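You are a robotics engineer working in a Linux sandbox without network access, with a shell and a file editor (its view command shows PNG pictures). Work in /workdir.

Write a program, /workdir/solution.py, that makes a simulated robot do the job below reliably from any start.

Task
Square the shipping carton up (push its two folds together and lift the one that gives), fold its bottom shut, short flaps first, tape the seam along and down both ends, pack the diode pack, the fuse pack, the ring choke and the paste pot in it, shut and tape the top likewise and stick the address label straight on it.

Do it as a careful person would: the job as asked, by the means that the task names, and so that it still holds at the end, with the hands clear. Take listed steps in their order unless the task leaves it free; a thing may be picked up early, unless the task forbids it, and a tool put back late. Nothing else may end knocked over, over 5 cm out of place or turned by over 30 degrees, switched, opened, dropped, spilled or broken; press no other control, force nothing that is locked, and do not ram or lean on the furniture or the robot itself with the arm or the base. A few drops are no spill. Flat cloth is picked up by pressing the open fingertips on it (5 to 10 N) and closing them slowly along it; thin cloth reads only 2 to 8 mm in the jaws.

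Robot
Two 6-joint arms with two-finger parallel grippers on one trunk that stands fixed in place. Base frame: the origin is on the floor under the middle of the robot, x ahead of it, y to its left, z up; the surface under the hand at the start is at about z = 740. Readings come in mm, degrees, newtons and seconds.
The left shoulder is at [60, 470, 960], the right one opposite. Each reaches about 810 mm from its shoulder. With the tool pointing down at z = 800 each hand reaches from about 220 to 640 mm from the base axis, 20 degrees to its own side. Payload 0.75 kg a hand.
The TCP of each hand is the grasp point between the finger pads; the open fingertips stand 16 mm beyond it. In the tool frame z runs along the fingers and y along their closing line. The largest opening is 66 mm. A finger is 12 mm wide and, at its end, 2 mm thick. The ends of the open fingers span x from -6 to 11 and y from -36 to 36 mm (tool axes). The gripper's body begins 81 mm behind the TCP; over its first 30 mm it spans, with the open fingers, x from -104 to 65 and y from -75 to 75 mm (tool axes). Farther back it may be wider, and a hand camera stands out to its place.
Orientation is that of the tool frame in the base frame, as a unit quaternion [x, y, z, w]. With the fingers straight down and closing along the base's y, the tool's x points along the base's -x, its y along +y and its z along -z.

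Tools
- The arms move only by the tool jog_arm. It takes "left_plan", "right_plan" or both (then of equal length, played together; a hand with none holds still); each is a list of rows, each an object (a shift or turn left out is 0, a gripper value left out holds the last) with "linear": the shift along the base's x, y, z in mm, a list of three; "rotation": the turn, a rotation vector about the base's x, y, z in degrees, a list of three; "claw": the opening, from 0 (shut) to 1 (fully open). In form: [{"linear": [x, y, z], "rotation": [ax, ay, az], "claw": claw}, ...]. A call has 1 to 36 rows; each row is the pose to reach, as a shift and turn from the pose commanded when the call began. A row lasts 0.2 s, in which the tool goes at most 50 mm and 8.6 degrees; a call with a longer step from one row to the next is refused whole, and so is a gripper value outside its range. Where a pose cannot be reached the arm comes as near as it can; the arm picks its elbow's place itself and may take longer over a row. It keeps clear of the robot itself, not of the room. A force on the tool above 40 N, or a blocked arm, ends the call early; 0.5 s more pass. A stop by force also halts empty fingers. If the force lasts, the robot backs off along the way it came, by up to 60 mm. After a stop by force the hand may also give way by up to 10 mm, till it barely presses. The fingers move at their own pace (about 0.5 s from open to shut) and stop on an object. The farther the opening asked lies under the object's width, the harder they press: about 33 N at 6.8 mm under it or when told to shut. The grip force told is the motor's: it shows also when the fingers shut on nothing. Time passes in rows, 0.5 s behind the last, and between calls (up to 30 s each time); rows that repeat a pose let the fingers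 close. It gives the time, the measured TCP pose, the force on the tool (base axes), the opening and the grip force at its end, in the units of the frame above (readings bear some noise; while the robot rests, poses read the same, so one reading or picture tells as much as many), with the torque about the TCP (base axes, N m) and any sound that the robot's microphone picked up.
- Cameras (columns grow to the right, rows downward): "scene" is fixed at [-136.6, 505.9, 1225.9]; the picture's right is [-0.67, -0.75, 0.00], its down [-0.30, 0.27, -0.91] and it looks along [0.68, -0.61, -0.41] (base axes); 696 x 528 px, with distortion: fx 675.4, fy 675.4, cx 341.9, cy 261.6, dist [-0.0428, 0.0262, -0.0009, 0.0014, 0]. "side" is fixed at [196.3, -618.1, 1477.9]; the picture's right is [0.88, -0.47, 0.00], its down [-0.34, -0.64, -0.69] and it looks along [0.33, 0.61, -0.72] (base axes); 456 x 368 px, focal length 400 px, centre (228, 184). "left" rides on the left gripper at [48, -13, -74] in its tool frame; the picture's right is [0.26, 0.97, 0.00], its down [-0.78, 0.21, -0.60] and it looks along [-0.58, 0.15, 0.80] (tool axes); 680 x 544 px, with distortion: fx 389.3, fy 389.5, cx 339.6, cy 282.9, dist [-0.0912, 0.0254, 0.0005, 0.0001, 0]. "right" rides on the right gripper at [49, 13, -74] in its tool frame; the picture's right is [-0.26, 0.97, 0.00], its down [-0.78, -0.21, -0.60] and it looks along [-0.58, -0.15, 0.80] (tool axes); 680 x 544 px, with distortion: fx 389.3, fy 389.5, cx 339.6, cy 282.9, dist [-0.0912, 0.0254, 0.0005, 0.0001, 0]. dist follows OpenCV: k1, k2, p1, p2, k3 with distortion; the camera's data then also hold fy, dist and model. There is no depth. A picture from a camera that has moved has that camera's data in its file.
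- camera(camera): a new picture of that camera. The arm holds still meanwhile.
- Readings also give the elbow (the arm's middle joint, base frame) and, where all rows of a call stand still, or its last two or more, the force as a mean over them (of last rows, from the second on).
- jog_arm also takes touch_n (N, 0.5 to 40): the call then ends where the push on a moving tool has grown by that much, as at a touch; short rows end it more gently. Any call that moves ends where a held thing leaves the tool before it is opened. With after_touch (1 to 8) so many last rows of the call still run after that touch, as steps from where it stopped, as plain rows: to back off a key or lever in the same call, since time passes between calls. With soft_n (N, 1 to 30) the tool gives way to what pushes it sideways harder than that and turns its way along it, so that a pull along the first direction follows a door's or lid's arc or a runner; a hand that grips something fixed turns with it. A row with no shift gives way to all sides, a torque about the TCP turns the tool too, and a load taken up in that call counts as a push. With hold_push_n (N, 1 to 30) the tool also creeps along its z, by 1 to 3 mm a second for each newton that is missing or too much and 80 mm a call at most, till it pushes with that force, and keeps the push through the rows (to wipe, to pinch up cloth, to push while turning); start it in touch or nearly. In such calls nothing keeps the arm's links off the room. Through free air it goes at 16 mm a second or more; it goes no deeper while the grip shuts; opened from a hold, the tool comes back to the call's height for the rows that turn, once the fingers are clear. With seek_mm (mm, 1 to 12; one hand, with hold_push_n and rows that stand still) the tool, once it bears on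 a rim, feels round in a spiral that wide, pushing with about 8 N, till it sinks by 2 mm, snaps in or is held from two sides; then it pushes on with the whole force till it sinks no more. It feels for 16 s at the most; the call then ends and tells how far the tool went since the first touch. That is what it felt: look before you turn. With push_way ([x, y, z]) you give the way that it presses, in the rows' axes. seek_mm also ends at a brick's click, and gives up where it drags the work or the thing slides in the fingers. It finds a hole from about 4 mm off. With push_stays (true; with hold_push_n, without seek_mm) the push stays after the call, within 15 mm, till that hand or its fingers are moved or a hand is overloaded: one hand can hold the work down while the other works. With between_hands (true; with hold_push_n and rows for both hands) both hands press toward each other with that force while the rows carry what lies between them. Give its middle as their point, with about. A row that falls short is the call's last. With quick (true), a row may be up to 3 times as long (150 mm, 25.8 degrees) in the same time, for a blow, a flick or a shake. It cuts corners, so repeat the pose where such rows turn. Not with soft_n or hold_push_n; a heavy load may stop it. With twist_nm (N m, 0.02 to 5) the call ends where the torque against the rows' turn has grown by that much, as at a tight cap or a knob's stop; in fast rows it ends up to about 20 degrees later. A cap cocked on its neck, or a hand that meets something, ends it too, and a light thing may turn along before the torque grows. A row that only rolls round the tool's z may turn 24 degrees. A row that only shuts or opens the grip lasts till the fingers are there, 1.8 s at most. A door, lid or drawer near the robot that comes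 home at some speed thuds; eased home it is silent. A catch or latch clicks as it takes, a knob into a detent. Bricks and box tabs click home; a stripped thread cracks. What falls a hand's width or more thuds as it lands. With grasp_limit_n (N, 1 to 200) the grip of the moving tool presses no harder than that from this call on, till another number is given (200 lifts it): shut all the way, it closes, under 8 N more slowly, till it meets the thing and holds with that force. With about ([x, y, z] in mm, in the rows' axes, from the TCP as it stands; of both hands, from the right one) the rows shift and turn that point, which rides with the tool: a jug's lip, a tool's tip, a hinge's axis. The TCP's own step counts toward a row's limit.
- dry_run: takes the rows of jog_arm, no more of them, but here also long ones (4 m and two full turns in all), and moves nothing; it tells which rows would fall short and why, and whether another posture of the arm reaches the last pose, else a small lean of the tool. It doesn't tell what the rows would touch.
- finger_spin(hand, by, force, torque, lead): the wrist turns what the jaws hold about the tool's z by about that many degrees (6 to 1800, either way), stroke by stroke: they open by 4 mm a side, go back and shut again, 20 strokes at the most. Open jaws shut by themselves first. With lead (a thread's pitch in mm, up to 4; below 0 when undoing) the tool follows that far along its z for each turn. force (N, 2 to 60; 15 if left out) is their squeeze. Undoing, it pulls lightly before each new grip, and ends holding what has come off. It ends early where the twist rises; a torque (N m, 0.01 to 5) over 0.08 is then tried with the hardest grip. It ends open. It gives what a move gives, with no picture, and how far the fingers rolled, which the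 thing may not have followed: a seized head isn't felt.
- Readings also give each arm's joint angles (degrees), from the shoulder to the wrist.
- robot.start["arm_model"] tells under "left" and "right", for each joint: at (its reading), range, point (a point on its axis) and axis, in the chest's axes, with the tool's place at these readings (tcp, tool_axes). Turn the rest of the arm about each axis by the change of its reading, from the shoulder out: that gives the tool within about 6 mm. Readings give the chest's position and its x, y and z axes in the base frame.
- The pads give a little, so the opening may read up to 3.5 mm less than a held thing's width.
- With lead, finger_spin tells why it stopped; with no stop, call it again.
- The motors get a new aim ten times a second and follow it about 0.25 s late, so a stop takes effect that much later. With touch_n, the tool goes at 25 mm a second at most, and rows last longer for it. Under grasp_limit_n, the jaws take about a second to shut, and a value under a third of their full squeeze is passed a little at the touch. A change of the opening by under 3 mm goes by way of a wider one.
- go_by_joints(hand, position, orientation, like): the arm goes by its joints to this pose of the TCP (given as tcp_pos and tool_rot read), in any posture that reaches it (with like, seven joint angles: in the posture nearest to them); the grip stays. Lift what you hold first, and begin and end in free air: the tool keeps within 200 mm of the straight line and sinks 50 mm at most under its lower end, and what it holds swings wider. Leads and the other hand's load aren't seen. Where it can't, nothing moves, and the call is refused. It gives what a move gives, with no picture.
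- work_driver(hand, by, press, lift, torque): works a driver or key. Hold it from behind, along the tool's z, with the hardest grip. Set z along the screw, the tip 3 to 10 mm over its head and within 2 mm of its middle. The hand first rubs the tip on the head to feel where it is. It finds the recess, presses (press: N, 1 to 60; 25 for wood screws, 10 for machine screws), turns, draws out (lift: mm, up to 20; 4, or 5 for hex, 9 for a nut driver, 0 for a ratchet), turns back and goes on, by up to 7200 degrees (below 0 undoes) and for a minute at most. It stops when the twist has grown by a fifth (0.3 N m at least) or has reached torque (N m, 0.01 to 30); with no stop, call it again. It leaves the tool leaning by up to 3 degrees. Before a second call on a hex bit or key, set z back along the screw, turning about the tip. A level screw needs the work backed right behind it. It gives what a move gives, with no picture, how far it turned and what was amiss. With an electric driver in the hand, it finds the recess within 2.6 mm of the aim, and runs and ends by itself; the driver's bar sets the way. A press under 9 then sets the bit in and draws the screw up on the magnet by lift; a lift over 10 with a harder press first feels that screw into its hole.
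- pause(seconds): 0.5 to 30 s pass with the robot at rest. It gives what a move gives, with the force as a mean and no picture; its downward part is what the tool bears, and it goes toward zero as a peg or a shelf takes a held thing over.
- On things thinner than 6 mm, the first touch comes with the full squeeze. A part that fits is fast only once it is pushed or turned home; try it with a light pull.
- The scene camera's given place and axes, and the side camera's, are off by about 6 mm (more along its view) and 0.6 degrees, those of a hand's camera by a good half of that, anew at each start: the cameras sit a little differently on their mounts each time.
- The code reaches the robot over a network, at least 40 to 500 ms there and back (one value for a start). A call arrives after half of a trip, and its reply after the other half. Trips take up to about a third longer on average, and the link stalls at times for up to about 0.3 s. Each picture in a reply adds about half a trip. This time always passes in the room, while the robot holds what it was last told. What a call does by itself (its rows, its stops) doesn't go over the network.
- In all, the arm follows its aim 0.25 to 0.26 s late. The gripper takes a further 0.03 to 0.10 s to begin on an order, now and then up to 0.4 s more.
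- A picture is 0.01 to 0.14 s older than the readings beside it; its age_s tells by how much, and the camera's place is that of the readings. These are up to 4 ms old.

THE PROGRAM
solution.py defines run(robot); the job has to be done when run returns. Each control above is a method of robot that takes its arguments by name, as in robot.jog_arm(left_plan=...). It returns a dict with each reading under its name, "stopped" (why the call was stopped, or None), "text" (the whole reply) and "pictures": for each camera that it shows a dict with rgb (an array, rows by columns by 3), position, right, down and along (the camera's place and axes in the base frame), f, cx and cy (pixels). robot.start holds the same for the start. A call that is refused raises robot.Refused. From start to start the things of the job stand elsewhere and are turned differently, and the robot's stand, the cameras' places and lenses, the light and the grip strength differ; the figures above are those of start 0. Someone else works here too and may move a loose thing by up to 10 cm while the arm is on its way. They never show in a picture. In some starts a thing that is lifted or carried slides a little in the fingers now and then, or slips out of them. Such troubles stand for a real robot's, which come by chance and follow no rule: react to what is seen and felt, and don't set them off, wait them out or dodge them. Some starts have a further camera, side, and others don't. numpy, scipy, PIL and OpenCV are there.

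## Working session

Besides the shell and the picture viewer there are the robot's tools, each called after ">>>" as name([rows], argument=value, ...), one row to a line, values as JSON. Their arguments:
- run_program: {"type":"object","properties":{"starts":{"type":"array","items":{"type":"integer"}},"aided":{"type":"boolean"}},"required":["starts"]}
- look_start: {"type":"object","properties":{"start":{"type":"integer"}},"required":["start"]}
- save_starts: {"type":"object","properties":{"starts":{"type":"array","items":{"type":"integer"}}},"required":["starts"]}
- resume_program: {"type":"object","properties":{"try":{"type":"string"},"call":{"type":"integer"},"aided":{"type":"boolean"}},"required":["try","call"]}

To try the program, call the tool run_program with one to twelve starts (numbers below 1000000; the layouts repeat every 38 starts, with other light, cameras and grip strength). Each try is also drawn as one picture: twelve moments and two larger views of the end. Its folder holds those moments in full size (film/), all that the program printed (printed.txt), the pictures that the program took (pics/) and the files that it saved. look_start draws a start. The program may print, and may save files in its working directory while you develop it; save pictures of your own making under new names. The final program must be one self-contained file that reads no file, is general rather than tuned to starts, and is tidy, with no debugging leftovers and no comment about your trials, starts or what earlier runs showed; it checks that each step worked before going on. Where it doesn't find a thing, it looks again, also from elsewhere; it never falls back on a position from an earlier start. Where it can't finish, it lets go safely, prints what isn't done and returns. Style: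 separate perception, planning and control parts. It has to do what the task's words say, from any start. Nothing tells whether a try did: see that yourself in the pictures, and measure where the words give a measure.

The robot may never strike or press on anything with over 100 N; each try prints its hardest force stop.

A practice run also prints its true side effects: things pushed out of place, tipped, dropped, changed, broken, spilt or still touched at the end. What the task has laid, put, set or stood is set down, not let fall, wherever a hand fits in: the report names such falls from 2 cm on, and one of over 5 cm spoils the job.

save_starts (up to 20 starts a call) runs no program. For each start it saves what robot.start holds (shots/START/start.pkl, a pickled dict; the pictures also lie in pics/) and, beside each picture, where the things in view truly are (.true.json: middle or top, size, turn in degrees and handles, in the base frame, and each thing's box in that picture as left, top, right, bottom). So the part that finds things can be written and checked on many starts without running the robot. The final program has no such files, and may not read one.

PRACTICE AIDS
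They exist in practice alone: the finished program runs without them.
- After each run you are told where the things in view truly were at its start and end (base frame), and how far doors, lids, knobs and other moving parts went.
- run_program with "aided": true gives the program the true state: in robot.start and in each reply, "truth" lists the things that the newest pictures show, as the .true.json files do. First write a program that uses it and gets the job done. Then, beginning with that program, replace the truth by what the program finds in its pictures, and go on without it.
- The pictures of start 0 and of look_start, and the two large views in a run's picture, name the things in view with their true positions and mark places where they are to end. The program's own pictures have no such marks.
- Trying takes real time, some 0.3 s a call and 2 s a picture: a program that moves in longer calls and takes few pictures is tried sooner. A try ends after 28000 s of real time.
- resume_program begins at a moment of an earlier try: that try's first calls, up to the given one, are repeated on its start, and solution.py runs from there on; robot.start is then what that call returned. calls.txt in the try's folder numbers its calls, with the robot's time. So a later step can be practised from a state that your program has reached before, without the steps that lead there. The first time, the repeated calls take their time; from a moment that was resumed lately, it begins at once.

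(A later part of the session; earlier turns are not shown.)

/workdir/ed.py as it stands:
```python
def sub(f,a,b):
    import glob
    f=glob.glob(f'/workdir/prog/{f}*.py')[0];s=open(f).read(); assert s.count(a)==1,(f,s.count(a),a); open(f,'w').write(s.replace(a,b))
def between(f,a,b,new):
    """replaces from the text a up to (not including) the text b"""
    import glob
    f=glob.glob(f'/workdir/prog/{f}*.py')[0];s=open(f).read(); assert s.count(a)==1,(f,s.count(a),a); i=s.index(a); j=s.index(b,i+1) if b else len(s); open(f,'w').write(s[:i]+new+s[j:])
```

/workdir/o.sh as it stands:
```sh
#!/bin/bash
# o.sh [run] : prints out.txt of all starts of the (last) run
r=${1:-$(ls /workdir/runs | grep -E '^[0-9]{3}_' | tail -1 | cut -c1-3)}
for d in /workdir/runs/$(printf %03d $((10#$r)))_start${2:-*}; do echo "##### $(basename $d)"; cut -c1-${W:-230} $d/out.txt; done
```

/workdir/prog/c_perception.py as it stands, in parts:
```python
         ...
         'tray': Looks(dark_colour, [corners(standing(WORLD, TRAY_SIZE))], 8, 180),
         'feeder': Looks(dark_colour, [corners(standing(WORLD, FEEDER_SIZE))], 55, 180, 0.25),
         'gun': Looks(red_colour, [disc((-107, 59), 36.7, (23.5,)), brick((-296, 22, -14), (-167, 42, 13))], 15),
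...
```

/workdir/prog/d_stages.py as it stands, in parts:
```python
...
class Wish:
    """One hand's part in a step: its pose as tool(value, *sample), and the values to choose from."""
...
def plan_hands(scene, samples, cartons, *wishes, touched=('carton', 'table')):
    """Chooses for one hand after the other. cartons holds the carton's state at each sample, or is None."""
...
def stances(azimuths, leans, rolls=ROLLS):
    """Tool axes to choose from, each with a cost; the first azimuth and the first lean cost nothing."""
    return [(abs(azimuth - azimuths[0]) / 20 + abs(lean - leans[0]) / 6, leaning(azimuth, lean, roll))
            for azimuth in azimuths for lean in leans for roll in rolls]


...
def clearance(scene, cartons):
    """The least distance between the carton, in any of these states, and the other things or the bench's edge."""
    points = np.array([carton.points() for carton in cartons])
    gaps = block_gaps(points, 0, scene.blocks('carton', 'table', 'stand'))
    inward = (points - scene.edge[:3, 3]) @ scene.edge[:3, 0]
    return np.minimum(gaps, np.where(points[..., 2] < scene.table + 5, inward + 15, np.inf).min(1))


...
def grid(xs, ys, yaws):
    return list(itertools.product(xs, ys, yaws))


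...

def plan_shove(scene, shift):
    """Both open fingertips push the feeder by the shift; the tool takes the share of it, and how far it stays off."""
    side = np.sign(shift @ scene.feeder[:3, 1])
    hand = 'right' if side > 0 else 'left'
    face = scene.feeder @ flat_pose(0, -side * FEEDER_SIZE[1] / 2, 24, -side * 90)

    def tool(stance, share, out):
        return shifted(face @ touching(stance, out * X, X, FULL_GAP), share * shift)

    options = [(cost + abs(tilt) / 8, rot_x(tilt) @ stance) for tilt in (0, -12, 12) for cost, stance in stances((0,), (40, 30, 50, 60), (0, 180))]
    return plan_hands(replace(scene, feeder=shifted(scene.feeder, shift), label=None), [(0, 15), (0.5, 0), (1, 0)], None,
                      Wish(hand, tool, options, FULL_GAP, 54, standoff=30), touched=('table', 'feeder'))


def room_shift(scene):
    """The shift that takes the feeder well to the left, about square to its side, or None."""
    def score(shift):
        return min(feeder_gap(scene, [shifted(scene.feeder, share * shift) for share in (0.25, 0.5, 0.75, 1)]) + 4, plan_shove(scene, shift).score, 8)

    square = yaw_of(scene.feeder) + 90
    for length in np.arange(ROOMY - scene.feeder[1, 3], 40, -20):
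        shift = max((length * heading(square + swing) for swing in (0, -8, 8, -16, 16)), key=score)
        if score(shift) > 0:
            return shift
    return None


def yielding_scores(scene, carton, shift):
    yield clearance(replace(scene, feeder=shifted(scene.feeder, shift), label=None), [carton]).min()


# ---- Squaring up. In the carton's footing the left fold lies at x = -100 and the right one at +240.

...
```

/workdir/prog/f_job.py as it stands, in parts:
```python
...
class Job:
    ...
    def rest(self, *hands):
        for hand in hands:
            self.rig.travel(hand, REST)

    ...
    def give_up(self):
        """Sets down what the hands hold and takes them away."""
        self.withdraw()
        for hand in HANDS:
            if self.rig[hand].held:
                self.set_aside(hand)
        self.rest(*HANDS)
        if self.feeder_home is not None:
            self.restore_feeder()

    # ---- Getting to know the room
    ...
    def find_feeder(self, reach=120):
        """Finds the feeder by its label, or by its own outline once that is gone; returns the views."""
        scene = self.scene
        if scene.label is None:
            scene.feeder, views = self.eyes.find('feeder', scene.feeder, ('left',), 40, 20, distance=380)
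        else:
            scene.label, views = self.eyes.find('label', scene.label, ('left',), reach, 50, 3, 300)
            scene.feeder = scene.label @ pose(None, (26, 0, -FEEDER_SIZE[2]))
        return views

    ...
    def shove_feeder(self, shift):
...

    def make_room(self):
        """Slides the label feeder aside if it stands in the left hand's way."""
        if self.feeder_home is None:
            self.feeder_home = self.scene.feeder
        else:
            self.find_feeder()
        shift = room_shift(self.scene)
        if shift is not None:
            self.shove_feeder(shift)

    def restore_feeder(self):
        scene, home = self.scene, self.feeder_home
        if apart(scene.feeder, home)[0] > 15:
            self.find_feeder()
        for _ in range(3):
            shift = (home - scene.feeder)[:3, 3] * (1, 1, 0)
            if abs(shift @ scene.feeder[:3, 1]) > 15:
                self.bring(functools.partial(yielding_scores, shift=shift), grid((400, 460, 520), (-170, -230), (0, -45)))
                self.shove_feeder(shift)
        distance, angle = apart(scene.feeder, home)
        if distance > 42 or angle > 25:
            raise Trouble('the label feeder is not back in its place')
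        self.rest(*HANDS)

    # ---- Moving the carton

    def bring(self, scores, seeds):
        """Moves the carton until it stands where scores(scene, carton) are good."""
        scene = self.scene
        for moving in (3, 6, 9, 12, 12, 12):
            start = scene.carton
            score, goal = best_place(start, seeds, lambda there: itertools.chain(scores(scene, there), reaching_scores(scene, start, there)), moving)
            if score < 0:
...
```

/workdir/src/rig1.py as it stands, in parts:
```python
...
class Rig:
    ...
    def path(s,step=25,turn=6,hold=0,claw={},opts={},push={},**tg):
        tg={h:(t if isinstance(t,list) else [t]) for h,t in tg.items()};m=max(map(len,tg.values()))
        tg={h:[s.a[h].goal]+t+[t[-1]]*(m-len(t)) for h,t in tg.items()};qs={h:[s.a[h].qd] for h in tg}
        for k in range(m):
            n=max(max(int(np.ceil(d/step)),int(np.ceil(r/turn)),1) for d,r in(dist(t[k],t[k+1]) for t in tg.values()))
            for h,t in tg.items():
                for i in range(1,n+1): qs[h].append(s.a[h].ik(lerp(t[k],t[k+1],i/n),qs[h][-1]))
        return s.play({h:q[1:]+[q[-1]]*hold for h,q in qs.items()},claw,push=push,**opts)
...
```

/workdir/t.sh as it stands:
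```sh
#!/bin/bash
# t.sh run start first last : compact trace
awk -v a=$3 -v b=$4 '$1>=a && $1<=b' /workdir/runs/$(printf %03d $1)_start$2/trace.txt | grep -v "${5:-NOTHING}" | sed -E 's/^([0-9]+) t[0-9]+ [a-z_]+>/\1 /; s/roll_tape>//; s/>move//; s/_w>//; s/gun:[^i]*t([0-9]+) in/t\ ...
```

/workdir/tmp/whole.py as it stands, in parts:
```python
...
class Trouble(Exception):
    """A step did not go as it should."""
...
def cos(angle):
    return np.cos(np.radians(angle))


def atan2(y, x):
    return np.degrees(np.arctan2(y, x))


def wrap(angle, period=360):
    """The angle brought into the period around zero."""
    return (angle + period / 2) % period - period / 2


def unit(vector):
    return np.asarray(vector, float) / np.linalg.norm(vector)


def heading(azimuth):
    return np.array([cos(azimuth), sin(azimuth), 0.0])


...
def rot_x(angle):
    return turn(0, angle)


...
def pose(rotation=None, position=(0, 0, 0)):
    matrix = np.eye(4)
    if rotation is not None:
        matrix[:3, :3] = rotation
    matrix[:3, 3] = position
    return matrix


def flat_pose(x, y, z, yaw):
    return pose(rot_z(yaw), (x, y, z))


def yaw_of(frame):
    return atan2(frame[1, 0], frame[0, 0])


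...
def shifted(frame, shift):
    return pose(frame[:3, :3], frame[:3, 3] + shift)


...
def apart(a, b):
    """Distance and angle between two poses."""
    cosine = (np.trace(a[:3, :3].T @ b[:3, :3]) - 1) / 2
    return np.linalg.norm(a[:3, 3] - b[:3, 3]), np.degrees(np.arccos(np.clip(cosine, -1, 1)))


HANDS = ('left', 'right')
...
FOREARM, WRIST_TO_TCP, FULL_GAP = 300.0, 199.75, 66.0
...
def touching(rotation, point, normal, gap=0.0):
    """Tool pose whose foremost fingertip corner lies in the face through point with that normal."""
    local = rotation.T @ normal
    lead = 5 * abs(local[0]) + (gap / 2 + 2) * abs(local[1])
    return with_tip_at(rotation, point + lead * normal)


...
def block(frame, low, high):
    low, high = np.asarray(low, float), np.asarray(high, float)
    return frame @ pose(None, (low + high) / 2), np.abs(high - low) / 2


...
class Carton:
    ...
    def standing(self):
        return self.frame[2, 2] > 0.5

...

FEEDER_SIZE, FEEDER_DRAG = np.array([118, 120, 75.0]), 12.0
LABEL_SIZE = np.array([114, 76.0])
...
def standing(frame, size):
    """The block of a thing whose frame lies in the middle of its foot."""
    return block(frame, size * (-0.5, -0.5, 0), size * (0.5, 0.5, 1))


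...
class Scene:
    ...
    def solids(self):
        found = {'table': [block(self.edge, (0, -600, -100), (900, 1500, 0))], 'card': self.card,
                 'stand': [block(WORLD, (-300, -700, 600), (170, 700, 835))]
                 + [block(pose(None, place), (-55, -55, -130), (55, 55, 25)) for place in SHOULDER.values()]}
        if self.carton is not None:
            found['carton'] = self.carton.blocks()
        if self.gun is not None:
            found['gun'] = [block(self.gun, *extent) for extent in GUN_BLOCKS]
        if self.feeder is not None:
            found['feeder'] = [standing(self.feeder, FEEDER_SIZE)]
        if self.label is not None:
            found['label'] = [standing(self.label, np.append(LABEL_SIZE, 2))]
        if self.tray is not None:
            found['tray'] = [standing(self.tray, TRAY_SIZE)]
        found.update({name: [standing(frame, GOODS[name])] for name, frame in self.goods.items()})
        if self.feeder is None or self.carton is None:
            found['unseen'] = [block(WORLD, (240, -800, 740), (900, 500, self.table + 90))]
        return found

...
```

View /workdir/tmp/a.png

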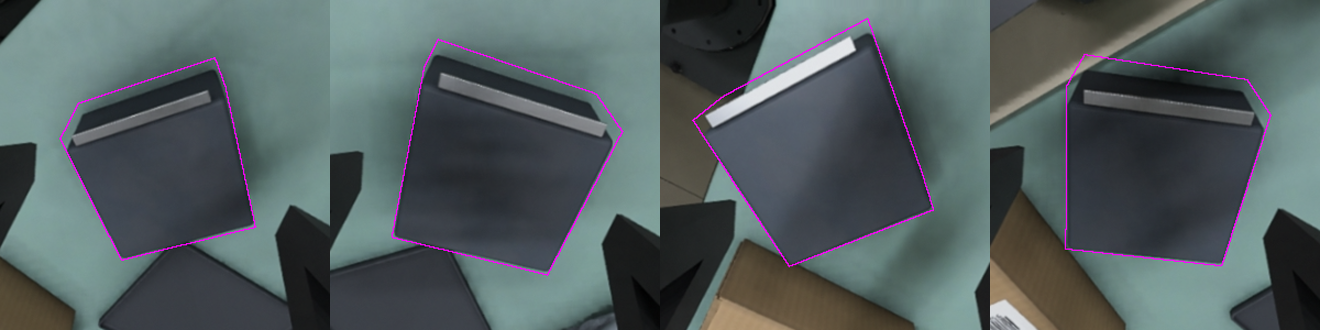

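```bash
cd /workdir && cat > tmp/e4.py <<'EOF'
import sys;sys.path.insert(0,'/workdir')
from ed import *
sub('b_',"FEEDER_SIZE, FEEDER_DRAG = np.array([118, 120, 75.0]), 12.0","FEEDER_SIZE, FEEDER_DRAG = np.array([110, 120, 75.0]), 12.0")
sub('f_',"pose(None, (26, 0, -FEEDER_SIZE[2]))","pose(None, (30, 0, -FEEDER_SIZE[2]))")
sub('b_',"found['feeder'] = [standing(self.feeder, FEEDER_SIZE)]","found['feeder'] = [standing(self.feeder, FEEDER_SIZE), block(self.feeder, (-63, -52, 68), (-55, 52, 75))]")
sub('c_',"55, 180, 0.25)","55, 180, 0.35)")
between('d_s','def plan_shove','def room_shift','''def pushed_side(feeder, shift):
    """The outward azimuth of the side on which to push for that shift, and how far askew the push then is."""
    back = atan2(-shift[1], -shift[0])
    askew = wrap(back - yaw_of(feeder), 90)
    return back - askew, askew


def plan_shove(scene, shift):
    """Both open fingertips push the feeder through its middle; the tool takes the share of the shift, and how far it stays off."""
    side, askew = pushed_side(scene.feeder, shift)
    half = np.abs(heading(side) @ scene.feeder[:3, :3]) @ FEEDER_SIZE / 2
    face = flat_pose(*scene.feeder[:3, 3] - unit(shift) * half / cos(askew) + 24 * Z, side)

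    def tool(stance, share, out):
        return shifted(face @ touching(stance, out * X, X, FULL_GAP), share * shift)

    options = [(cost + abs(tilt) / 8, rot_x(tilt) @ stance) for tilt in (0, -12, 12) for cost, stance in stances((0,), (40, 30, 50, 60), (0, 180))]
    there = replace(scene, feeder=shifted(scene.feeder, shift), label=None)
    return max((plan_hands(there, [(0, 15), (0.5, 0), (1, 0)], None, Wish(hand, tool, options, FULL_GAP, 54, standoff=30),
                           touched=('table', 'feeder')) for hand in HANDS), key=lambda plan: plan.score)


def next_shift(feeder, home):
    """As much of the way home as one shove can safely give."""
    shift = (home - feeder)[:3, 3] * (1, 1, 0)
    side, askew = pushed_side(feeder, shift)
    way = -heading(side + np.clip(askew, -14, 14))
    return way * shift.dot(way) / np.ceil(shift.dot(way) / 130)


''')
between('f_','    def make_room','    # ---- Moving the carton','''    def make_room(self):
        """Slides the label feeder aside if it stands in the left hand's way."""
        if self.tries:
            self.find_feeder()
        shift = room_shift(self.scene)
        if shift is not None:
            self.feeder_home = self.scene.feeder if self.feeder_home is None else self.feeder_home
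            self.shove_feeder(shift)

    def restore_feeder(self):
        scene, home = self.scene, self.feeder_home
        if home is not None:
            self.find_feeder()
            self.bring(functools.partial(yielding_scores, home=home), grid((400, 460, 520), (-170, -230), (0, -45)))
            for tolerated in (15, 15, 22, 30, 35):
                if apart(scene.feeder, home)[0] > tolerated:
                    self.shove_feeder(next_shift(scene.feeder, home))
            distance, angle = apart(scene.feeder, home)
            if distance > 42 or angle > 27:
                raise Trouble('the label feeder is not back in its place')
        self.rest(*HANDS)

''')
sub('f_',"""        self.rest(*HANDS)
        if self.feeder_home is not None:
            self.restore_feeder()
""","""        self.rest(*HANDS)
        self.restore_feeder()
""")
between('d_s','def yielding_scores','# ---- Squaring up','''def yielding_scores(scene, carton, home):
    yield clearance(replace(scene, feeder=home, label=None), [carton]).min() - 15


''')
EOF
python tmp/e4.py; grep -n "FEEDER_SIZE\|feeder" prog/d_stages.py | head -30; ./o.sh 70 12 | cut -c1-200 | sed -n '/== 8/,/== 9/p;/== 16/,/== 17/p'
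```

```text
177:# ---- Making room. The left hand can only just reach the carton, and the label feeder may stand in its way.
179:ROOMY = 230.0    # a feeder this far to the left hinders nothing
182:def feeder_gap(scene, frames):
183:    """The least distance between the feeder at these frames and the other things or the bench's edge."""
184:    outline = np.array([(x, y, z) for x in (-1, 0, 1) for y in (-1, -0.5, 0, 0.5, 1) for z in (0.1, 1)]) * FEEDER_SIZE * (0.5, 0.5, 1)
187:    return min(block_gaps(points, 0, scene.blocks('feeder', 'label', 'table')), inward.min() + 30)
190:def pushed_side(feeder, shift):
193:    askew = wrap(back - yaw_of(feeder), 90)
198:    """Both open fingertips push the feeder through its middle; the tool takes the share of the shift, and how far it stays off."""
199:    side, askew = pushed_side(scene.feeder, shift)
200:    half = np.abs(heading(side) @ scene.feeder[:3, :3]) @ FEEDER_SIZE / 2
201:    face = flat_pose(*scene.feeder[:3, 3] - unit(shift) * half / cos(askew) + 24 * Z, side)
207:    there = replace(scene, feeder=shifted(scene.feeder, shift), label=None)
209:                           touched=('table', 'feeder')) for hand in HANDS), key=lambda plan: plan.score)
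212:def next_shift(feeder, home):
214:    shift = (home - feeder)[:3, 3] * (1, 1, 0)
215:    side, askew = pushed_side(feeder, shift)
221:    """The shift that takes the feeder well to the left, about square to its side, or None."""
223:        return min(feeder_gap(scene, [shifted(scene.feeder, share * shift) for share in (0.25, 0.5, 0.75, 1)]) + 4, plan_shove(scene, shift).score, 8)
225:    square = yaw_of(scene.feeder) + 90
226:    for length in np.arange(ROOMY - scene.feeder[1, 3], 40, -20):
234:    yield clearance(replace(scene, feeder=home, label=None), [carton]).min() - 15
726:    return plan_hands(scene, [()], None, Wish('left', lambda _: tool, [(0, None)], 26), touched=('label', 'feeder'))
== 8 taping the bottom call 208 t0 real 758
208   carry [ 396. -122.] 0
226   see mine[ 396 -194  855]y-0 sk90 up[88 88 49 46] -> mine[ 393 -194  855]y-2 sk90 up[88 88 49 46] | true bbf=52 btf=2 fbf=43 c[ 394 -191  856]y0t90
235   see mine[ 393 -194  855]y-2 sk90 up[90 90 90 90] -> mine[ 395 -190  855]y-1 sk90 up[90 90 90 90] | true ftf=3 c[ 394 -192  856]y0t90
267 !! ['heard: rip, rip']
268 !! ['heard: rip, rip']
TROUBLE the tape does not take on the near end @ 280 tape>roll_tape>lay_near_end>_t
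283 !! ['heard: snap']
296   see mine[ 395 -190  855]y-1 sk90 up[90 90 90 90] -> mine[ 393 -191  855]y-1 sk90 up[90 90 84 92] | true btf=3 c[ 394 -190  856]y0t90
306   see mine[ 393 -191  855]y-1 sk90 up[90 90 90 90] -> mine[ 394 -189  855]y-1 sk90 up[90 90 90 90] | true btf=4 c[ 394 -189  856]y0t90
335 !! ['heard: rip, rip']
336 !! ['heard: rip, rip']
348 !! ['heard: snap']
363   see mine[ 394 -189  855]y-1 sk90 up[90 90 90 90] -> mine[ 395 -192  855]y-2 sk90 up[90 90 92 92] | true  c[ 394 -191  856]y0t90
== 9 turning the carton over call 363 t0 real 1351
== 16 taping the top call 673 t0 real 2322
682   see mine[ 409 -197  789]y-1 sk90 up[90 90 90 90] -> mine[ 409 -198  789]y-1 sk90 up[90 90 90 90] | true  c[ 416 -196  787]y179t90
706 !! ['heard: rip, rip']
712 !! ['heard: rip, rip']
713 !! ['heard: rip, rip']
725 !! ['heard: snap, rip']
727 !! ['heard: snap']
740   see mine[ 409 -198  789]y-1 sk90 up[90 90 90 90] -> mine[ 410 -199  789]y-1 sk90 up[90 90 92 92] | true  c[ 417 -198  787]y179t90
== 17 sticking the label on call 740 t0 real 2622
```

```bash
cd /workdir && ./o.sh 70 30 | cut -c1-200 | sed -n '/== 8/,/== 10/p'; ./o.sh 70 15 | cut -c1-200 | sed -n '/== 8/,/== 9/p;/== 15/,/== 17/p' | grep -v "rip'"
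```

```text
== 8 taping the bottom call 244 t0 real 894
244   carry [ 410. -142.] 0
264   see mine[ 410 -214  855]y-0 sk90 up[88 88 49 43] -> mine[ 406 -214  855]y-2 sk90 up[88 88 49 43] | true bbf=51 fbf=43 c[ 403 -214  856]y-2t90
277   see mine[ 406 -214  855]y-2 sk90 up[90 90 90 90] -> mine[ 408 -210  855]y-2 sk90 up[90 90 90 90] | true btf=7 ftf=2 c[ 404 -213  856]y-1t90
TROUBLE the tape does not take on the far end @ 322 tape>roll_tape>_t
336   see mine[ 408 -210  855]y-2 sk90 up[90 90 90 90] -> mine[ 401 -191  855]y7 sk90 up[90 90 92 46] | true bbf=53 btf=9 fbf=53 c[ 397 -192  856]y9t90
336   carry [ 392. -120.] 2
356   see mine[ 395 -192  855]y2 sk90 up[90 90 92 46] -> mine[ 394 -192  855]y5 sk90 up[90 90 92 46] | true bbf=53 btf=8 fbf=53 c[ 390 -193  856]y6t90
365   see mine[ 394 -192  855]y5 sk90 up[90 90 90 90] -> mine[ 392 -190  855]y6 sk90 up[90 90 90 90] | true btf=8 c[ 390 -194  856]y6t90
TROUBLE the tape does not take on the far end @ 407 tape>roll_tape>_t
409 !! ['heard: snap']
421   see mine[ 392 -190  855]y6 sk90 up[90 90 90 90] -> mine[ 389 -183  855]y11 sk90 up[90 90 92 76] | true bbf=53 btf=9 fbf=53 c[ 383 -183  856]y12t90
421   carry [ 386. -112.] 1
441   see mine[ 388 -184  855]y1 sk90 up[90 90 92 76] -> mine[ 386 -185  855]y5 sk90 up[90 90 92 76] | true bbf=53 fbf=53 c[ 381 -185  856]y5t90
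451   see mine[ 386 -185  855]y5 sk90 up[90 90 90 90] -> mine[ 384 -185  855]y5 sk90 up[90 90 90 90] | true btf=7 c[ 381 -187  856]y6t90
480 !! ['heard: rip, rip']
485 !! ['heard: rip, rip, rip']
486 !! ['heard: rip, rip, rip']
500 !! ['heard: snap']
516   see mine[ 384 -185  855]y5 sk90 up[90 90 90 90] -> mine[ 386 -188  855]y5 sk90 up[90 90 92 92] | true ftf=2 c[ 382 -188  856]y6t90
== 9 turning the carton over call 516 t0 real 1872
516   carry [ 380. -117.] 5
534   see mine[ 386 -188  843]y5 sk90 up[90 90 90 90] -> mine[ 395 -182  843]y3 sk90 up[90 90 90 90] | true btf=8 c[ 395 -184  843]y93t87
534   carry [ 391. -111.] -177
547 !! ['heard: thud']
553   see mine[ 395 -182  788]y-177 sk90 up[90 90 90 90] -> mine[ 513 -194  788]y174 sk90 up[90 90 90 90] | true btf=8 c[ 516 -194  787]y174t90
== 10 packing the diode pack call 553 t0 real 2002
== 8 taping the bottom call 215 t0 real 712
215   carry [ 416. -138.] -3
237   see mine[ 412 -209  854]y-3 sk90 up[90 90 51 35] -> mine[ 408 -207  854]y-6 sk90 up[90 90 51 35] | true bbf=53 fbf=36 c[ 406 -211  856]y-5t90
247   see mine[ 408 -207  854]y-6 sk90 up[90 90 90 90] -> mine[ 412 -198  854]y-3 sk90 up[90 90 90 90] | true btf=2 ftf=2 c[ 410 -203  856]y-3t90
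TROUBLE the tape does not take on the far end @ 289 tape>roll_tape>_t
303   see mine[ 412 -198  854]y-3 sk90 up[90 90 90 90] -> mine[ 404 -188  854]y-1 sk90 up[90 90 51 54] | true bbf=53 btf=3 fbf=53 c[ 404 -192  856]y-1t90
303   carry [ 406. -140.] -1
325   see mine[ 404 -212  854]y-1 sk90 up[90 90 51 54] -> mine[ 400 -211  854]y-3 sk90 up[90 90 51 54] | true bbf=53 btf=2 fbf=53 c[ 399 -215  856]y-3t90
337   see mine[ 400 -211  854]y-3 sk90 up[90 90 90 90] -> mine[ 401 -210  854]y-2 sk90 up[90 90 90 90] | true btf=2 c[ 399 -215  856]y-3t90
380 !! ['heard: snap']
396   see mine[ 401 -210  854]y-2 sk90 up[90 90 90 90] -> mine[ 402 -211  854]y-2 sk90 up[90 90 92 92] | true btf=2 c[ 400 -215  856]y-2t90
== 9 turning the carton over call 396 t0 real 1321
== 15 folding the long top flaps call 750 t0 real 2376
750   draw [ 396. -120.] 0
763   see mine[ 396 -192  787]y0 sk90 up[73 73  0  0] -> mine[ 397 -193  787]y-1 sk90 up[73 73  0  0] | true ltf=79 rtf=70 c[ 402 -196  787]y179t90
797   see mine[ 397 -193  787]y-1 sk90 up[88 88 52 52] -> mine[ 387 -197  787]y-4 sk90 up[88 88 57 54] | true btf=53 ftf=53 c[ 392 -201  787]y176t90
== 16 taping the top call 797 t0 real 2518
797   carry [ 396. -120.] 0
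817   see mine[ 396 -192  787]y-0 sk90 up[88 88 57 54] -> mine[ 395 -190  787]y-0 sk90 up[88 88 57 54] | true btf=53 ftf=53 c[ 400 -193  787]y179t90
827   see mine[ 395 -190  787]y-0 sk90 up[90 90 90 90] -> mine[ 396 -192  787]y-0 sk90 up[90 90 90 90] | true  c[ 401 -194  787]y179t90
866 !! ['heard: snap']
879   see mine[ 396 -192  787]y-0 sk90 up[90 90 90 90] -> mine[ 398 -192  787]y0 sk90 up[90 90 92 92] | true  c[ 401 -196  787]y180t90
== 17 sticking the label on call 879 t0 real 2838
```

```bash
cd /workdir && ./t.sh 70 30 293 323 | cut -c1-200; echo; ./t.sh 70 30 462 480 | cut -c1-200
```

```text
293 settle |r [561 -116 1057] e[1 0 -5] F[16 6 -7] g20.7/25 btf=8 c[404 -212 856]y-1t90 t107 tool[-45 18 3] M0.10
294 settle |r [561 -115 1060] e[1 0 -2] F[5 3 -11] g20.7/25 btf=8 c[404 -212 856]y-1t90 t107 tool[-46 18 2] M0.04
295 settle |r [560 -115 1062] e[0 0 1] F[4 2 -11] g20.7/25 btf=8 c[404 -212 856]y-1t90 t107 tool[-46 18 2] M0.19
296 press>roll |r [544 -118 1062] e[2 -3 0] F[20 4 -9] g20.7/25 btf=8 c[404 -212 856]y-1t90 t106 tool[-44 19 0] M-0.46
297 press>roll |r [543 -115 1063] e[1 0 1] F[17 3 -9] g20.8/25 btf=8 c[404 -212 856]y-1t90 t105 tool[-44 20 1] M-0.63
298 press>roll |r [542 -115 1063] e[0 0 1] F[12 2 -7] g21.5/26 btf=8 c[404 -211 856]y-1t90 t105 tool[-44 22 0] M-0.70
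299 press>roll |r [537 -109 1063] e[-5 6 1] F[15 3 -8] g21.5/25 btf=10 c[403 -205 856]y2t90 t105 tool[-44 22 0] M-0.69
300 press>roll |r [537 -109 1064] e[-5 6 2] F[9 2 -9] g21.8/25 btf=10 c[403 -204 856]y3t90 t105 tool[-44 23 1] M-0.76
301 press>roll |r [534 -105 1064] e[-8 10 2] F[14 4 -8] g22.0/25 btf=10 c[403 -200 856]y5t90 t105 tool[-44 23 0] M-0.69
302 lay>roll |r [531 -102 1098] e[-10 13 4] F[8 0 -7] g22.1/25 btf=10 c[402 -198 856]y7t90 t106 tool[-44 23 0] M-0.54
303 roll |r [561 -120 1071] e[0 -4 9] F[-14 -4 -3] g20.9/25 btf=10 c[402 -198 856]y7t90 t106 tool[-46 19 1] M0.10
304 settle |r [561 -113 1061] e[1 2 -1] F[-3 -1 -1] g20.8/26 btf=10 c[402 -198 856]y7t90 t105 tool[-47 19 1] M0.14
305 settle |r [561 -115 1059] e[0 1 -3] F[11 5 -6] g20.8/25 btf=10 c[402 -198 856]y7t90 t106 tool[-47 19 2] M0.06
306 settle |r [561 -115 1059] e[0 0 -3] F[10 2 -7] g20.8/25 btf=10 c[402 -198 856]y7t90 t106 tool[-46 19 1] M0.08
307 press>roll |r [536 -109 1054] e[-6 6 -8] F[4 2 -9] g20.8/25 btf=10 c[402 -198 856]y7t90 t106 tool[-47 19 1] M-0.15
308 press>roll |r [536 -109 1055] e[-5 6 -6] F[17 5 -9] g20.8/25 btf=10 c[402 -198 856]y7t90 t106 tool[-47 19 1] M-0.49
309 press>roll |r [537 -108 1055] e[-5 7 -6] F[10 2 -9] g21.3/25 btf=10 c[402 -198 856]y7t90 t106 tool[-47 20 2] M-0.66
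310 press>roll |r [535 -106 1056] e[-7 9 -6] F[14 3 -8] g21.6/26 btf=10 c[402 -198 856]y7t90 t106 tool[-46 23 1] M-0.76
311 press>roll |r [532 -103 1056] e[-9 12 -6] F[11 3 -8] g22.2/25 btf=10 c[402 -198 856]y7t90 t106 tool[-45 24 1] M-0.85
312 press>roll |r [531 -101 1056] e[-11 14 -6] F[15 3 -8] g22.7/25 btf=10 c[402 -198 856]y7t90 t106 tool[-45 26 1] M-0.85
313 lay>roll |r [528 -97 1086] e[-14 18 -7] F[9 1 -11] g24.1/25 btf=10 c[402 -198 856]y7t90 t106 tool[-44 27 1] M-0.84
314 roll |r [560 -118 1062] e[-1 -3 1] F[-13 -4 -3] g20.0/25 btf=10 c[402 -197 856]y7t90 t106 tool[-50 19 2] M0.13
315 settle |r [561 -115 1062] e[0 1 1] F[-12 -5 -3] g20.0/25 btf=10 c[402 -197 856]y7t90 t106 tool[-49 19 2] M0.18
316 press>roll |r [538 -106 1053] e[-4 9 -9] F[9 3 -10] g20.0/25 btf=10 c[402 -197 856]y7t90 t106 tool[-49 18 2] M0.02
317 press>roll |r [537 -106 1054] e[-4 9 -8] F[14 5 -9] g20.0/25 btf=10 c[402 -197 856]y7t90 t106 tool[-50 19 1] M-0.49
318 press>roll |r [537 -106 1054] e[-5 9 -7] F[11 2 -8] g20.2/25 btf=10 c[402 -197 856]y7t90 t106 tool[-49 20 2] M-0.75
319 press>roll |r [535 -103 1055] e[-7 12 -7] F[15 4 -8] g20.7/25 btf=10 c[402 -197 856]y7t90 t106 tool[-49 22 1] M-0.87
320 press>roll |r [532 -100 1055] e[-9 15 -6] F[11 3 -8] g21.6/25 btf=10 c[402 -197 856]y7t90 t107 tool[-48 24 2] M-0.85
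321 press>roll |r [530 -96 1055] e[-12 19 -6] F[16 4 -8] g22.8/25 btf=10 c[402 -197 856]y7t90 t107 tool[-48 26 2] M-0.96
322 lay>roll |r [526 -90 1085] e[-16 25 -8] F[9 1 -11] g23.3/25 c[401 -192 856]y10t90 t107 tool[-48 27 2] M-0.90
323 withdraw |r [529 -87 1124] e[3 3 -6] F[5 2 -10] g20.1/25 c[401 -192 856]y10t90 t107 tool[-53 18 2] M0.09

462 fetch_gun |r [479 -396 857] e[-1 -2 0] F[-10 0 -1] g19.3/25 btf=7 c[381 -188 856]y6t90 t36 tool[-51 18 -11] M0.02
463 fetch_gun |r [529 -543 947] e[-1 -1 -1] F[-8 5 0] g19.3/25 btf=7 c[381 -188 856]y6t90 t94 tool[-51 20 -8] M0.12
464 fetch_gun |r [530 -544 991] e[0 -1 -2] F[2 -2 -11] g19.3/25 btf=7 c[381 -188 856]y6t90 t94 tool[-50 19 -8] M0.08
465 move |r [538 -181 1064] e[-1 1 3] F[-12 -3 -4] g19.3/25 btf=7 c[381 -188 856]y6t90 t94 tool[-49 18 -10] M0.14
466 roll |r [523 -72 1065] e[-1 2 3] F[-14 -5 -3] g19.3/25 btf=7 c[381 -188 856]y6t90 t94 tool[-49 17 -9] M0.06
467 settle |r [526 -75 1061] e[2 -1 0] F[0 0 0] g19.3/25 btf=7 c[381 -188 856]y6t90 t94 tool[-49 17 -10] M0.10
468 settle |r [525 -74 1058] e[1 0 -3] F[10 4 -5] g19.3/25 btf=7 c[381 -188 856]y6t90 t94 tool[-49 17 -10] M0.20
469 settle |r [524 -74 1059] e[0 0 -2] F[4 2 -10] g19.3/26 btf=7 c[381 -188 856]y6t90 t94 tool[-48 17 -10] M0.08
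470 press>roll |r [507 -76 1059] e[2 -1 -3] F[18 6 -8] g19.9/25 btf=7 c[381 -188 856]y6t90 t94 tool[-49 18 -9] M-0.59
471 press>roll |r [507 -76 1059] e[1 -1 -2] F[15 4 -8] g20.0/26 btf=7 c[381 -188 856]y6t90 t94 tool[-49 19 -9] M-0.73
472 press>roll |r [506 -75 1060] e[1 0 -2] F[18 5 -9] g20.3/25 btf=7 c[381 -188 856]y6t90 t94 tool[-49 19 -10] M-0.74 heard: rip
473 press>roll |r [505 -75 1060] e[0 0 -2] F[13 3 -8] g20.2/25 btf=7 c[381 -188 856]y6t90 t94 tool[-48 21 -10] M-0.79
474 press>roll |r [505 -74 1060] e[-1 1 -1] F[16 3 -8] g20.9/25 btf=7 c[381 -188 856]y6t90 t94 tool[-48 22 -10] M-0.84
475 press>roll |r [504 -74 1061] e[-1 1 -1] F[13 2 -8] g21.0/25 btf=7 c[381 -188 856]y6t90 t94 tool[-48 21 -10] M-0.85
476 lay>roll |r [503 -71 1089] e[-3 4 -5] F[9 1 -12] g21.6/25 btf=7 c[381 -188 856]y6t90 t94 tool[-48 23 -10] M-0.82 heard: rip
477 roll |r [481 -75 1120] e[-1 3 -2] F[14 7 -7] g19.5/25 btf=7 c[381 -188 856]y6t90 t93 tool[-50 18 -11] M0.17
478 roll |r [480 -76 1113] e[-2 1 3] F[-6 -2 8] g19.5/26 btf=7 c[381 -188 856]y6t90 t93 tool[-50 17 -10] M0.28 heard: rip
479 lay_top><genexpr>>lay>roll |r [442 -84 1113] e[2 -3 1] F[11 3 1] g19.5/25 btf=7 c[381 -188 856]y6t90 t92 tool[-51 17 -11] M-0.05 heard: rip
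480 lay_top><genexpr>>lay>roll |r [396 -87 1113] e[1 -3 0] F[9 3 3] g19.5/26 btf=7 c[381 -188 856]y6t90 t92 tool[-50 17 -11] M-0.05 heard: rip, rip
```

```bash
cd /workdir && for s in 1 3 8 10 12 15 23 30; do echo "## $s"; grep -E "fetch_gun>(move|close)" runs/070_start$s/trace.txt | grep "gun:" | sed -E 's/^([0-9]+) t[0-9]+ [a-z_]+>/\1 /; s/>move//; s/\[ +/[/g; s/ +/ /g; s/ [bf][tb]f=[-0-9]+//g; s/ c\[[^ ]* [^ ]* [^ ]*//; s/fetch_gun//' | cut -c1-170 | tail -n 14 | awk 'NR<=15'; done 2>&1 | head -90
```

```text
## 1
217  |r [476 -427 757] e[1 -1 1] F[3 0 4] g43.9/0 gun:[527 -419 769]y-8t0 intool[-46 16 4] M0.09
219  |r [474 -426 743] e[0 0 -1] F[3 0 4] g43.9/0 gun:[527 -419 769]y-8t0 intool[-48 14 -10] M-0.01
220 >close>stay |r [474 -426 743] e[0 0 -1] F[4 0 8] g19.5/33 gun:[527 -418 769]y-8t0 intool[-48 15 -10] M0.03
221  |r [474 -300 855] e[-2 1 -4] F[-14 -3 -3] g19.5/33 gun:[529 -330 848]y-45t35 intool[-51 17 -11] M0.04
222  |r [481 -381 949] e[-1 1 -1] F[-10 2 0] g19.5/33 gun:[500 -411 896]y141t91 intool[-51 19 -13] M0.11
223  |r [482 -381 994] e[0 1 -2] F[1 0 -12] g19.5/33 gun:[501 -411 939]y118t91 intool[-52 19 -14] M0.07
## 3
229  |r [421 -525 751] e[-1 -1 0] F[1 -1 4] g44.0/0 gun:[472 -522 769]y-15t0 intool[-46 16 -2] M0.03
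230  |r [421 -525 739] e[-1 -1 0] F[1 0 4] g44.0/0 gun:[472 -522 769]y-15t0 intool[-46 16 -14] M0.06
231 >close>stay |r [420 -524 738] e[-1 -1 0] F[-1 0 5] g20.0/32 gun:[472 -522 769]y-15t0 intool[-46 16 -14] M-0.06
232  |r [496 -418 852] e[-1 -1 -2] F[-13 2 -2] g20.1/32 gun:[540 -459 851]y-58t34 intool[-46 15 -15] M0.05
233  |r [530 -544 942] e[0 -1 -3] F[-9 6 0] g20.1/32 gun:[534 -578 897]y157t90 intool[-42 17 -14] M0.16
234  |r [530 -544 988] e[0 -2 -2] F[0 0 -10] g20.1/32 gun:[534 -578 943]y115t91 intool[-42 16 -14] M0.08
## 8
275  |r [408 -373 752] e[-1 0 0] F[2 1 4] g44.1/0 gun:[463 -357 769]y-3t0 intool[-51 19 -1] M-0.07
276  |r [408 -373 740] e[-1 0 0] F[-1 0 4] g44.1/0 gun:[463 -357 769]y-3t0 intool[-51 19 -14] M-0.05
277 >close>stay |r [408 -373 740] e[-1 0 0] F[3 1 6] g19.8/33 gun:[463 -357 769]y-3t0 intool[-51 19 -14] M-0.07
278  |r [458 -268 854] e[-1 0 -1] F[-13 -3 -3] g19.8/34 gun:[514 -294 849]y-42t34 intool[-49 19 -13] M0.07
279  |r [533 -384 946] e[1 -2 0] F[-11 3 -1] g19.8/33 gun:[550 -410 895]y157t90 intool[-48 18 -9] M0.14
280  |r [533 -384 990] e[1 -2 -1] F[2 -1 -11] g19.8/33 gun:[550 -409 938]y105t91 intool[-48 18 -9] M0.14
## 10
323  |r [493 -509 757] e[-1 0 -2] F[1 0 4] g43.8/0 gun:[527 -471 769]y24t0 intool[-44 20 4] M0.01
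325  |r [495 -509 748] e[1 0 1] F[1 0 4] g43.8/0 gun:[527 -471 769]y24t0 intool[-42 22 -5] M0.02
326 >close>stay |r [495 -508 747] e[1 0 0] F[-4 -1 5] g19.8/33 gun:[528 -472 769]y25t0 intool[-42 20 -6] M-0.01
327  |r [449 -320 862] e[-1 0 0] F[-13 -3 -3] g19.7/33 gun:[504 -331 854]y-27t33 intool[-46 15 -7] M0.05
328  |r [483 -382 951] e[1 0 -2] F[-7 3 -1] g19.7/33 gun:[496 -412 896]y-138t88 intool[-52 14 -13] M0.11
329  |r [484 -383 999] e[1 -1 1] F[5 -1 -10] g19.7/33 gun:[498 -412 943]y-129t89 intool[-53 15 -13] M0.10
## 12
244  |r [479 -493 947] e[0 -1 -1] F[-7 5 0] g19.9/27 gun:[491 -521 893]y92t93 intool[-51 21 -6] M0.19
245  |r [480 -494 993] e[1 -1 0] F[2 -1 -10] g19.9/27 gun:[493 -521 940]y72t93 intool[-50 21 -5] M0.05
311  |r [479 -608 754] e[0 -1 0] F[3 0 4] g43.8/0 gun:[526 -570 769]y21t0 intool[-55 19 0] M0.03
312  |r [478 -608 742] e[-1 -1 0] F[2 0 3] g43.8/0 gun:[526 -570 769]y21t0 intool[-55 18 -11] M0.06
313 >close>stay |r [478 -608 742] e[-1 -1 0] F[0 0 6] g20.1/27 gun:[526 -571 769]y21t0 intool[-55 17 -11] M0.01
314  |r [464 -404 855] e[-1 0 -2] F[-14 0 -2] g20.2/27 gun:[525 -424 846]y-38t35 intool[-53 22 -10] M0.04
315  |r [479 -493 947] e[0 0 -1] F[-8 5 0] g20.2/27 gun:[490 -521 893]y102t92 intool[-51 21 -6] M0.20
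316  |r [479 -493 992] e[0 0 -2] F[0 0 -11] g20.2/27 gun:[491 -520 937]y82t92 intool[-51 21 -6] M0.12
687  |r [485 -607 754] e[-1 -1 0] F[3 -1 3] g44.1/0 gun:[533 -570 769]y21t0 intool[-55 18 1] M0.05
688  |r [485 -607 741] e[-2 0 -1] F[0 0 3] g44.1/0 gun:[533 -570 769]y21t0 intool[-55 17 -13] M0.04
689 >close>stay |r [485 -607 740] e[-2 0 -1] F[-4 1 5] g19.8/27 gun:[533 -570 769]y21t0 intool[-55 17 -13] M0.04
690  |r [468 -403 856] e[-1 0 -1] F[-14 0 -2] g19.8/27 gun:[530 -423 847]y-38t36 intool[-52 22 -11] M0.05
691  |r [479 -494 947] e[-1 -1 -1] F[-7 4 1] g19.8/27 gun:[490 -521 893]y98t92 intool[-51 21 -5] M0.18
692  |r [479 -493 991] e[0 -1 -2] F[1 -1 -12] g19.8/27 gun:[491 -521 938]y82t92 intool[-50 21 -6] M0.10
## 15
258  |r [533 -493 947] e[3 -1 0] F[-8 5 0] g22.0/33 gun:[539 -523 900]y81t93 intool[-44 17 -9] M0.14
259  |r [533 -494 992] e[4 -1 0] F[2 -1 -11] g22.0/33 gun:[540 -523 945]y72t94 intool[-44 17 -9] M0.08
342  |r [407 -549 752] e[-2 -1 -1] F[1 1 4] g44.0/0 gun:[454 -525 769]y10t0 intool[-48 16 -2] M-0.08
344  |r [410 -547 741] e[1 1 0] F[2 0 4] g44.0/0 gun:[454 -525 769]y10t0 intool[-44 15 -12] M0.02
345 >close>stay |r [410 -548 740] e[1 1 0] F[2 -2 5] g19.8/33 gun:[454 -525 769]y10t0 intool[-44 15 -12] M0.04
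346  |r [462 -380 856] e[-3 2 0] F[-13 0 -3] g19.7/33 gun:[514 -409 853]y-44t33 intool[-47 15 -14] M0.03
347  |r [531 -494 944] e[1 -1 -2] F[-9 5 0] g19.7/33 gun:[535 -530 897]y-144t89 intool[-45 17 -16] M0.10
348  |r [531 -494 990] e[2 -1 -1] F[4 -2 -12] g19.7/34 gun:[536 -530 943]y-62t90 intool[-45 17 -16] M0.12
832  |r [407 -550 752] e[0 -2 -1] F[1 -1 4] g43.7/0 gun:[452 -524 769]y10t0 intool[-46 17 -1] M-0.02
834  |r [407 -549 741] e[0 0 1] F[3 -1 3] g43.7/0 gun:[452 -524 769]y10t0 intool[-46 15 -12] M0.05
835 >close>stay |r [406 -549 740] e[-1 0 0] F[-1 0 6] g20.0/33 gun:[452 -524 769]y10t0 intool[-47 15 -13] M-0.05
836  |r [460 -379 857] e[-2 1 1] F[-13 1 -3] g20.0/33 gun:[514 -410 852]y-44t33 intool[-50 14 -14] M0.02
837  |r [530 -493 944] e[1 0 -2] F[-9 6 -1] g20.0/32 gun:[534 -528 894]y-157t90 intool[-47 16 -15] M0.14
838  |r [530 -493 991] e[0 0 0] F[0 0 -11] g20.0/33 gun:[534 -528 941]y34t90 intool[-47 16 -16] M0.10
## 23
259  |r [432 -465 751] e[-1 -1 -1] F[2 0 4] g43.8/0 gun:[485 -441 769]y4t0 intool[-51 22 -2] M0.06
261  |r [433 -463 740] e[1 1 0] F[-7 0 4] g43.8/0 gun:[485 -441 769]y4t0 intool[-50 18 -13] M0.05
262 >close>stay |r [434 -463 740] e[1 1 0] F[-5 -1 4] g20.1/32 gun:[486 -440 769]y3t0 intool[-51 20 -13] M0.05
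263  |r [487 -342 854] e[1 0 -1] F[-13 -1 -3] g20.0/32 gun:[540 -366 850]y-47t37 intool[-44 22 -11] M0.04
264  |r [530 -494 943] e[1 -1 -3] F[-9 4 0] g20.3/32 gun:[542 -519 895]y73t93 intool[-45 20 -3] M0.10
265  |r [531 -494 988] e[2 -1 -4] F[2 -1 -11] g20.3/32 gun:[543 -519 940]y69t94 intool[-44 20 -3] M0.09
## 30
289  |r [531 -546 946] e[1 -3 -1] F[-8 5 0] g20.7/25 gun:[544 -564 896]y74t106 intool[-47 20 4] M0.11
290  |r [531 -546 990] e[2 -3 -3] F[4 -2 -12] g20.7/25 gun:[545 -564 939]y73t107 intool[-48 20 4] M0.08
370  |r [388 -479 753] e[-2 0 0] F[0 -1 4] g43.5/0 gun:[444 -476 769]y-14t0 intool[-50 17 0] M0.06
372  |r [392 -478 741] e[2 0 0] F[0 0 5] g43.5/0 gun:[444 -476 769]y-14t0 intool[-48 15 -11] M0.05
373 >close>stay |r [392 -478 741] e[2 0 0] F[1 -1 5] g20.2/25 gun:[445 -475 769]y-15t0 intool[-48 17 -11] M0.03
374  |r [481 -393 856] e[2 -1 0] F[-11 0 -3] g20.2/26 gun:[526 -431 849]y-58t37 intool[-48 18 -8] M0.04
375  |r [531 -544 946] e[1 -2 -1] F[-8 6 -1] g20.2/25 gun:[541 -573 895]y83t95 intool[-48 20 -6] M0.10
376  |r [532 -545 990] e[3 -2 -2] F[3 -3 -11] g20.2/25 gun:[543 -573 939]y77t95 intool[-48 20 -6] M0.07
456  |r [391 -480 752] e[-1 0 -1] F[2 0 4] g43.8/0 gun:[446 -478 769]y-15t0 intool[-49 17 -1] M-0.05
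460  |r [389 -481 740] e[-3 -1 -1] F[1 0 5] g43.8/0 gun:[446 -478 769]y-15t0 intool[-51 17 -13] M0.08
461 >close>stay |r [390 -480 740] e[-2 -1 -1] F[0 0 6] g19.3/24 gun:[446 -478 769]y-14t0 intool[-51 17 -13] M0.08
462  |r [479 -396 857] e[-1 -2 0] F[-10 0 -1] g19.3/25 gun:[527 -437 849]y-58t36 intool[-51 18 -11] M0.02
463  |r [529 -543 947] e[-1 -1 -1] F[-8 5 0] g19.3/25 gun:[538 -573 893]y88t94 intool[-51 20 -8] M0.12
464  |r [530 -544 991] e[0 -1 -2] F[2 -2 -11] g19.3/25 gun:[539 -573 937]y83t94 intool[-50 19 -8] M0.08
```

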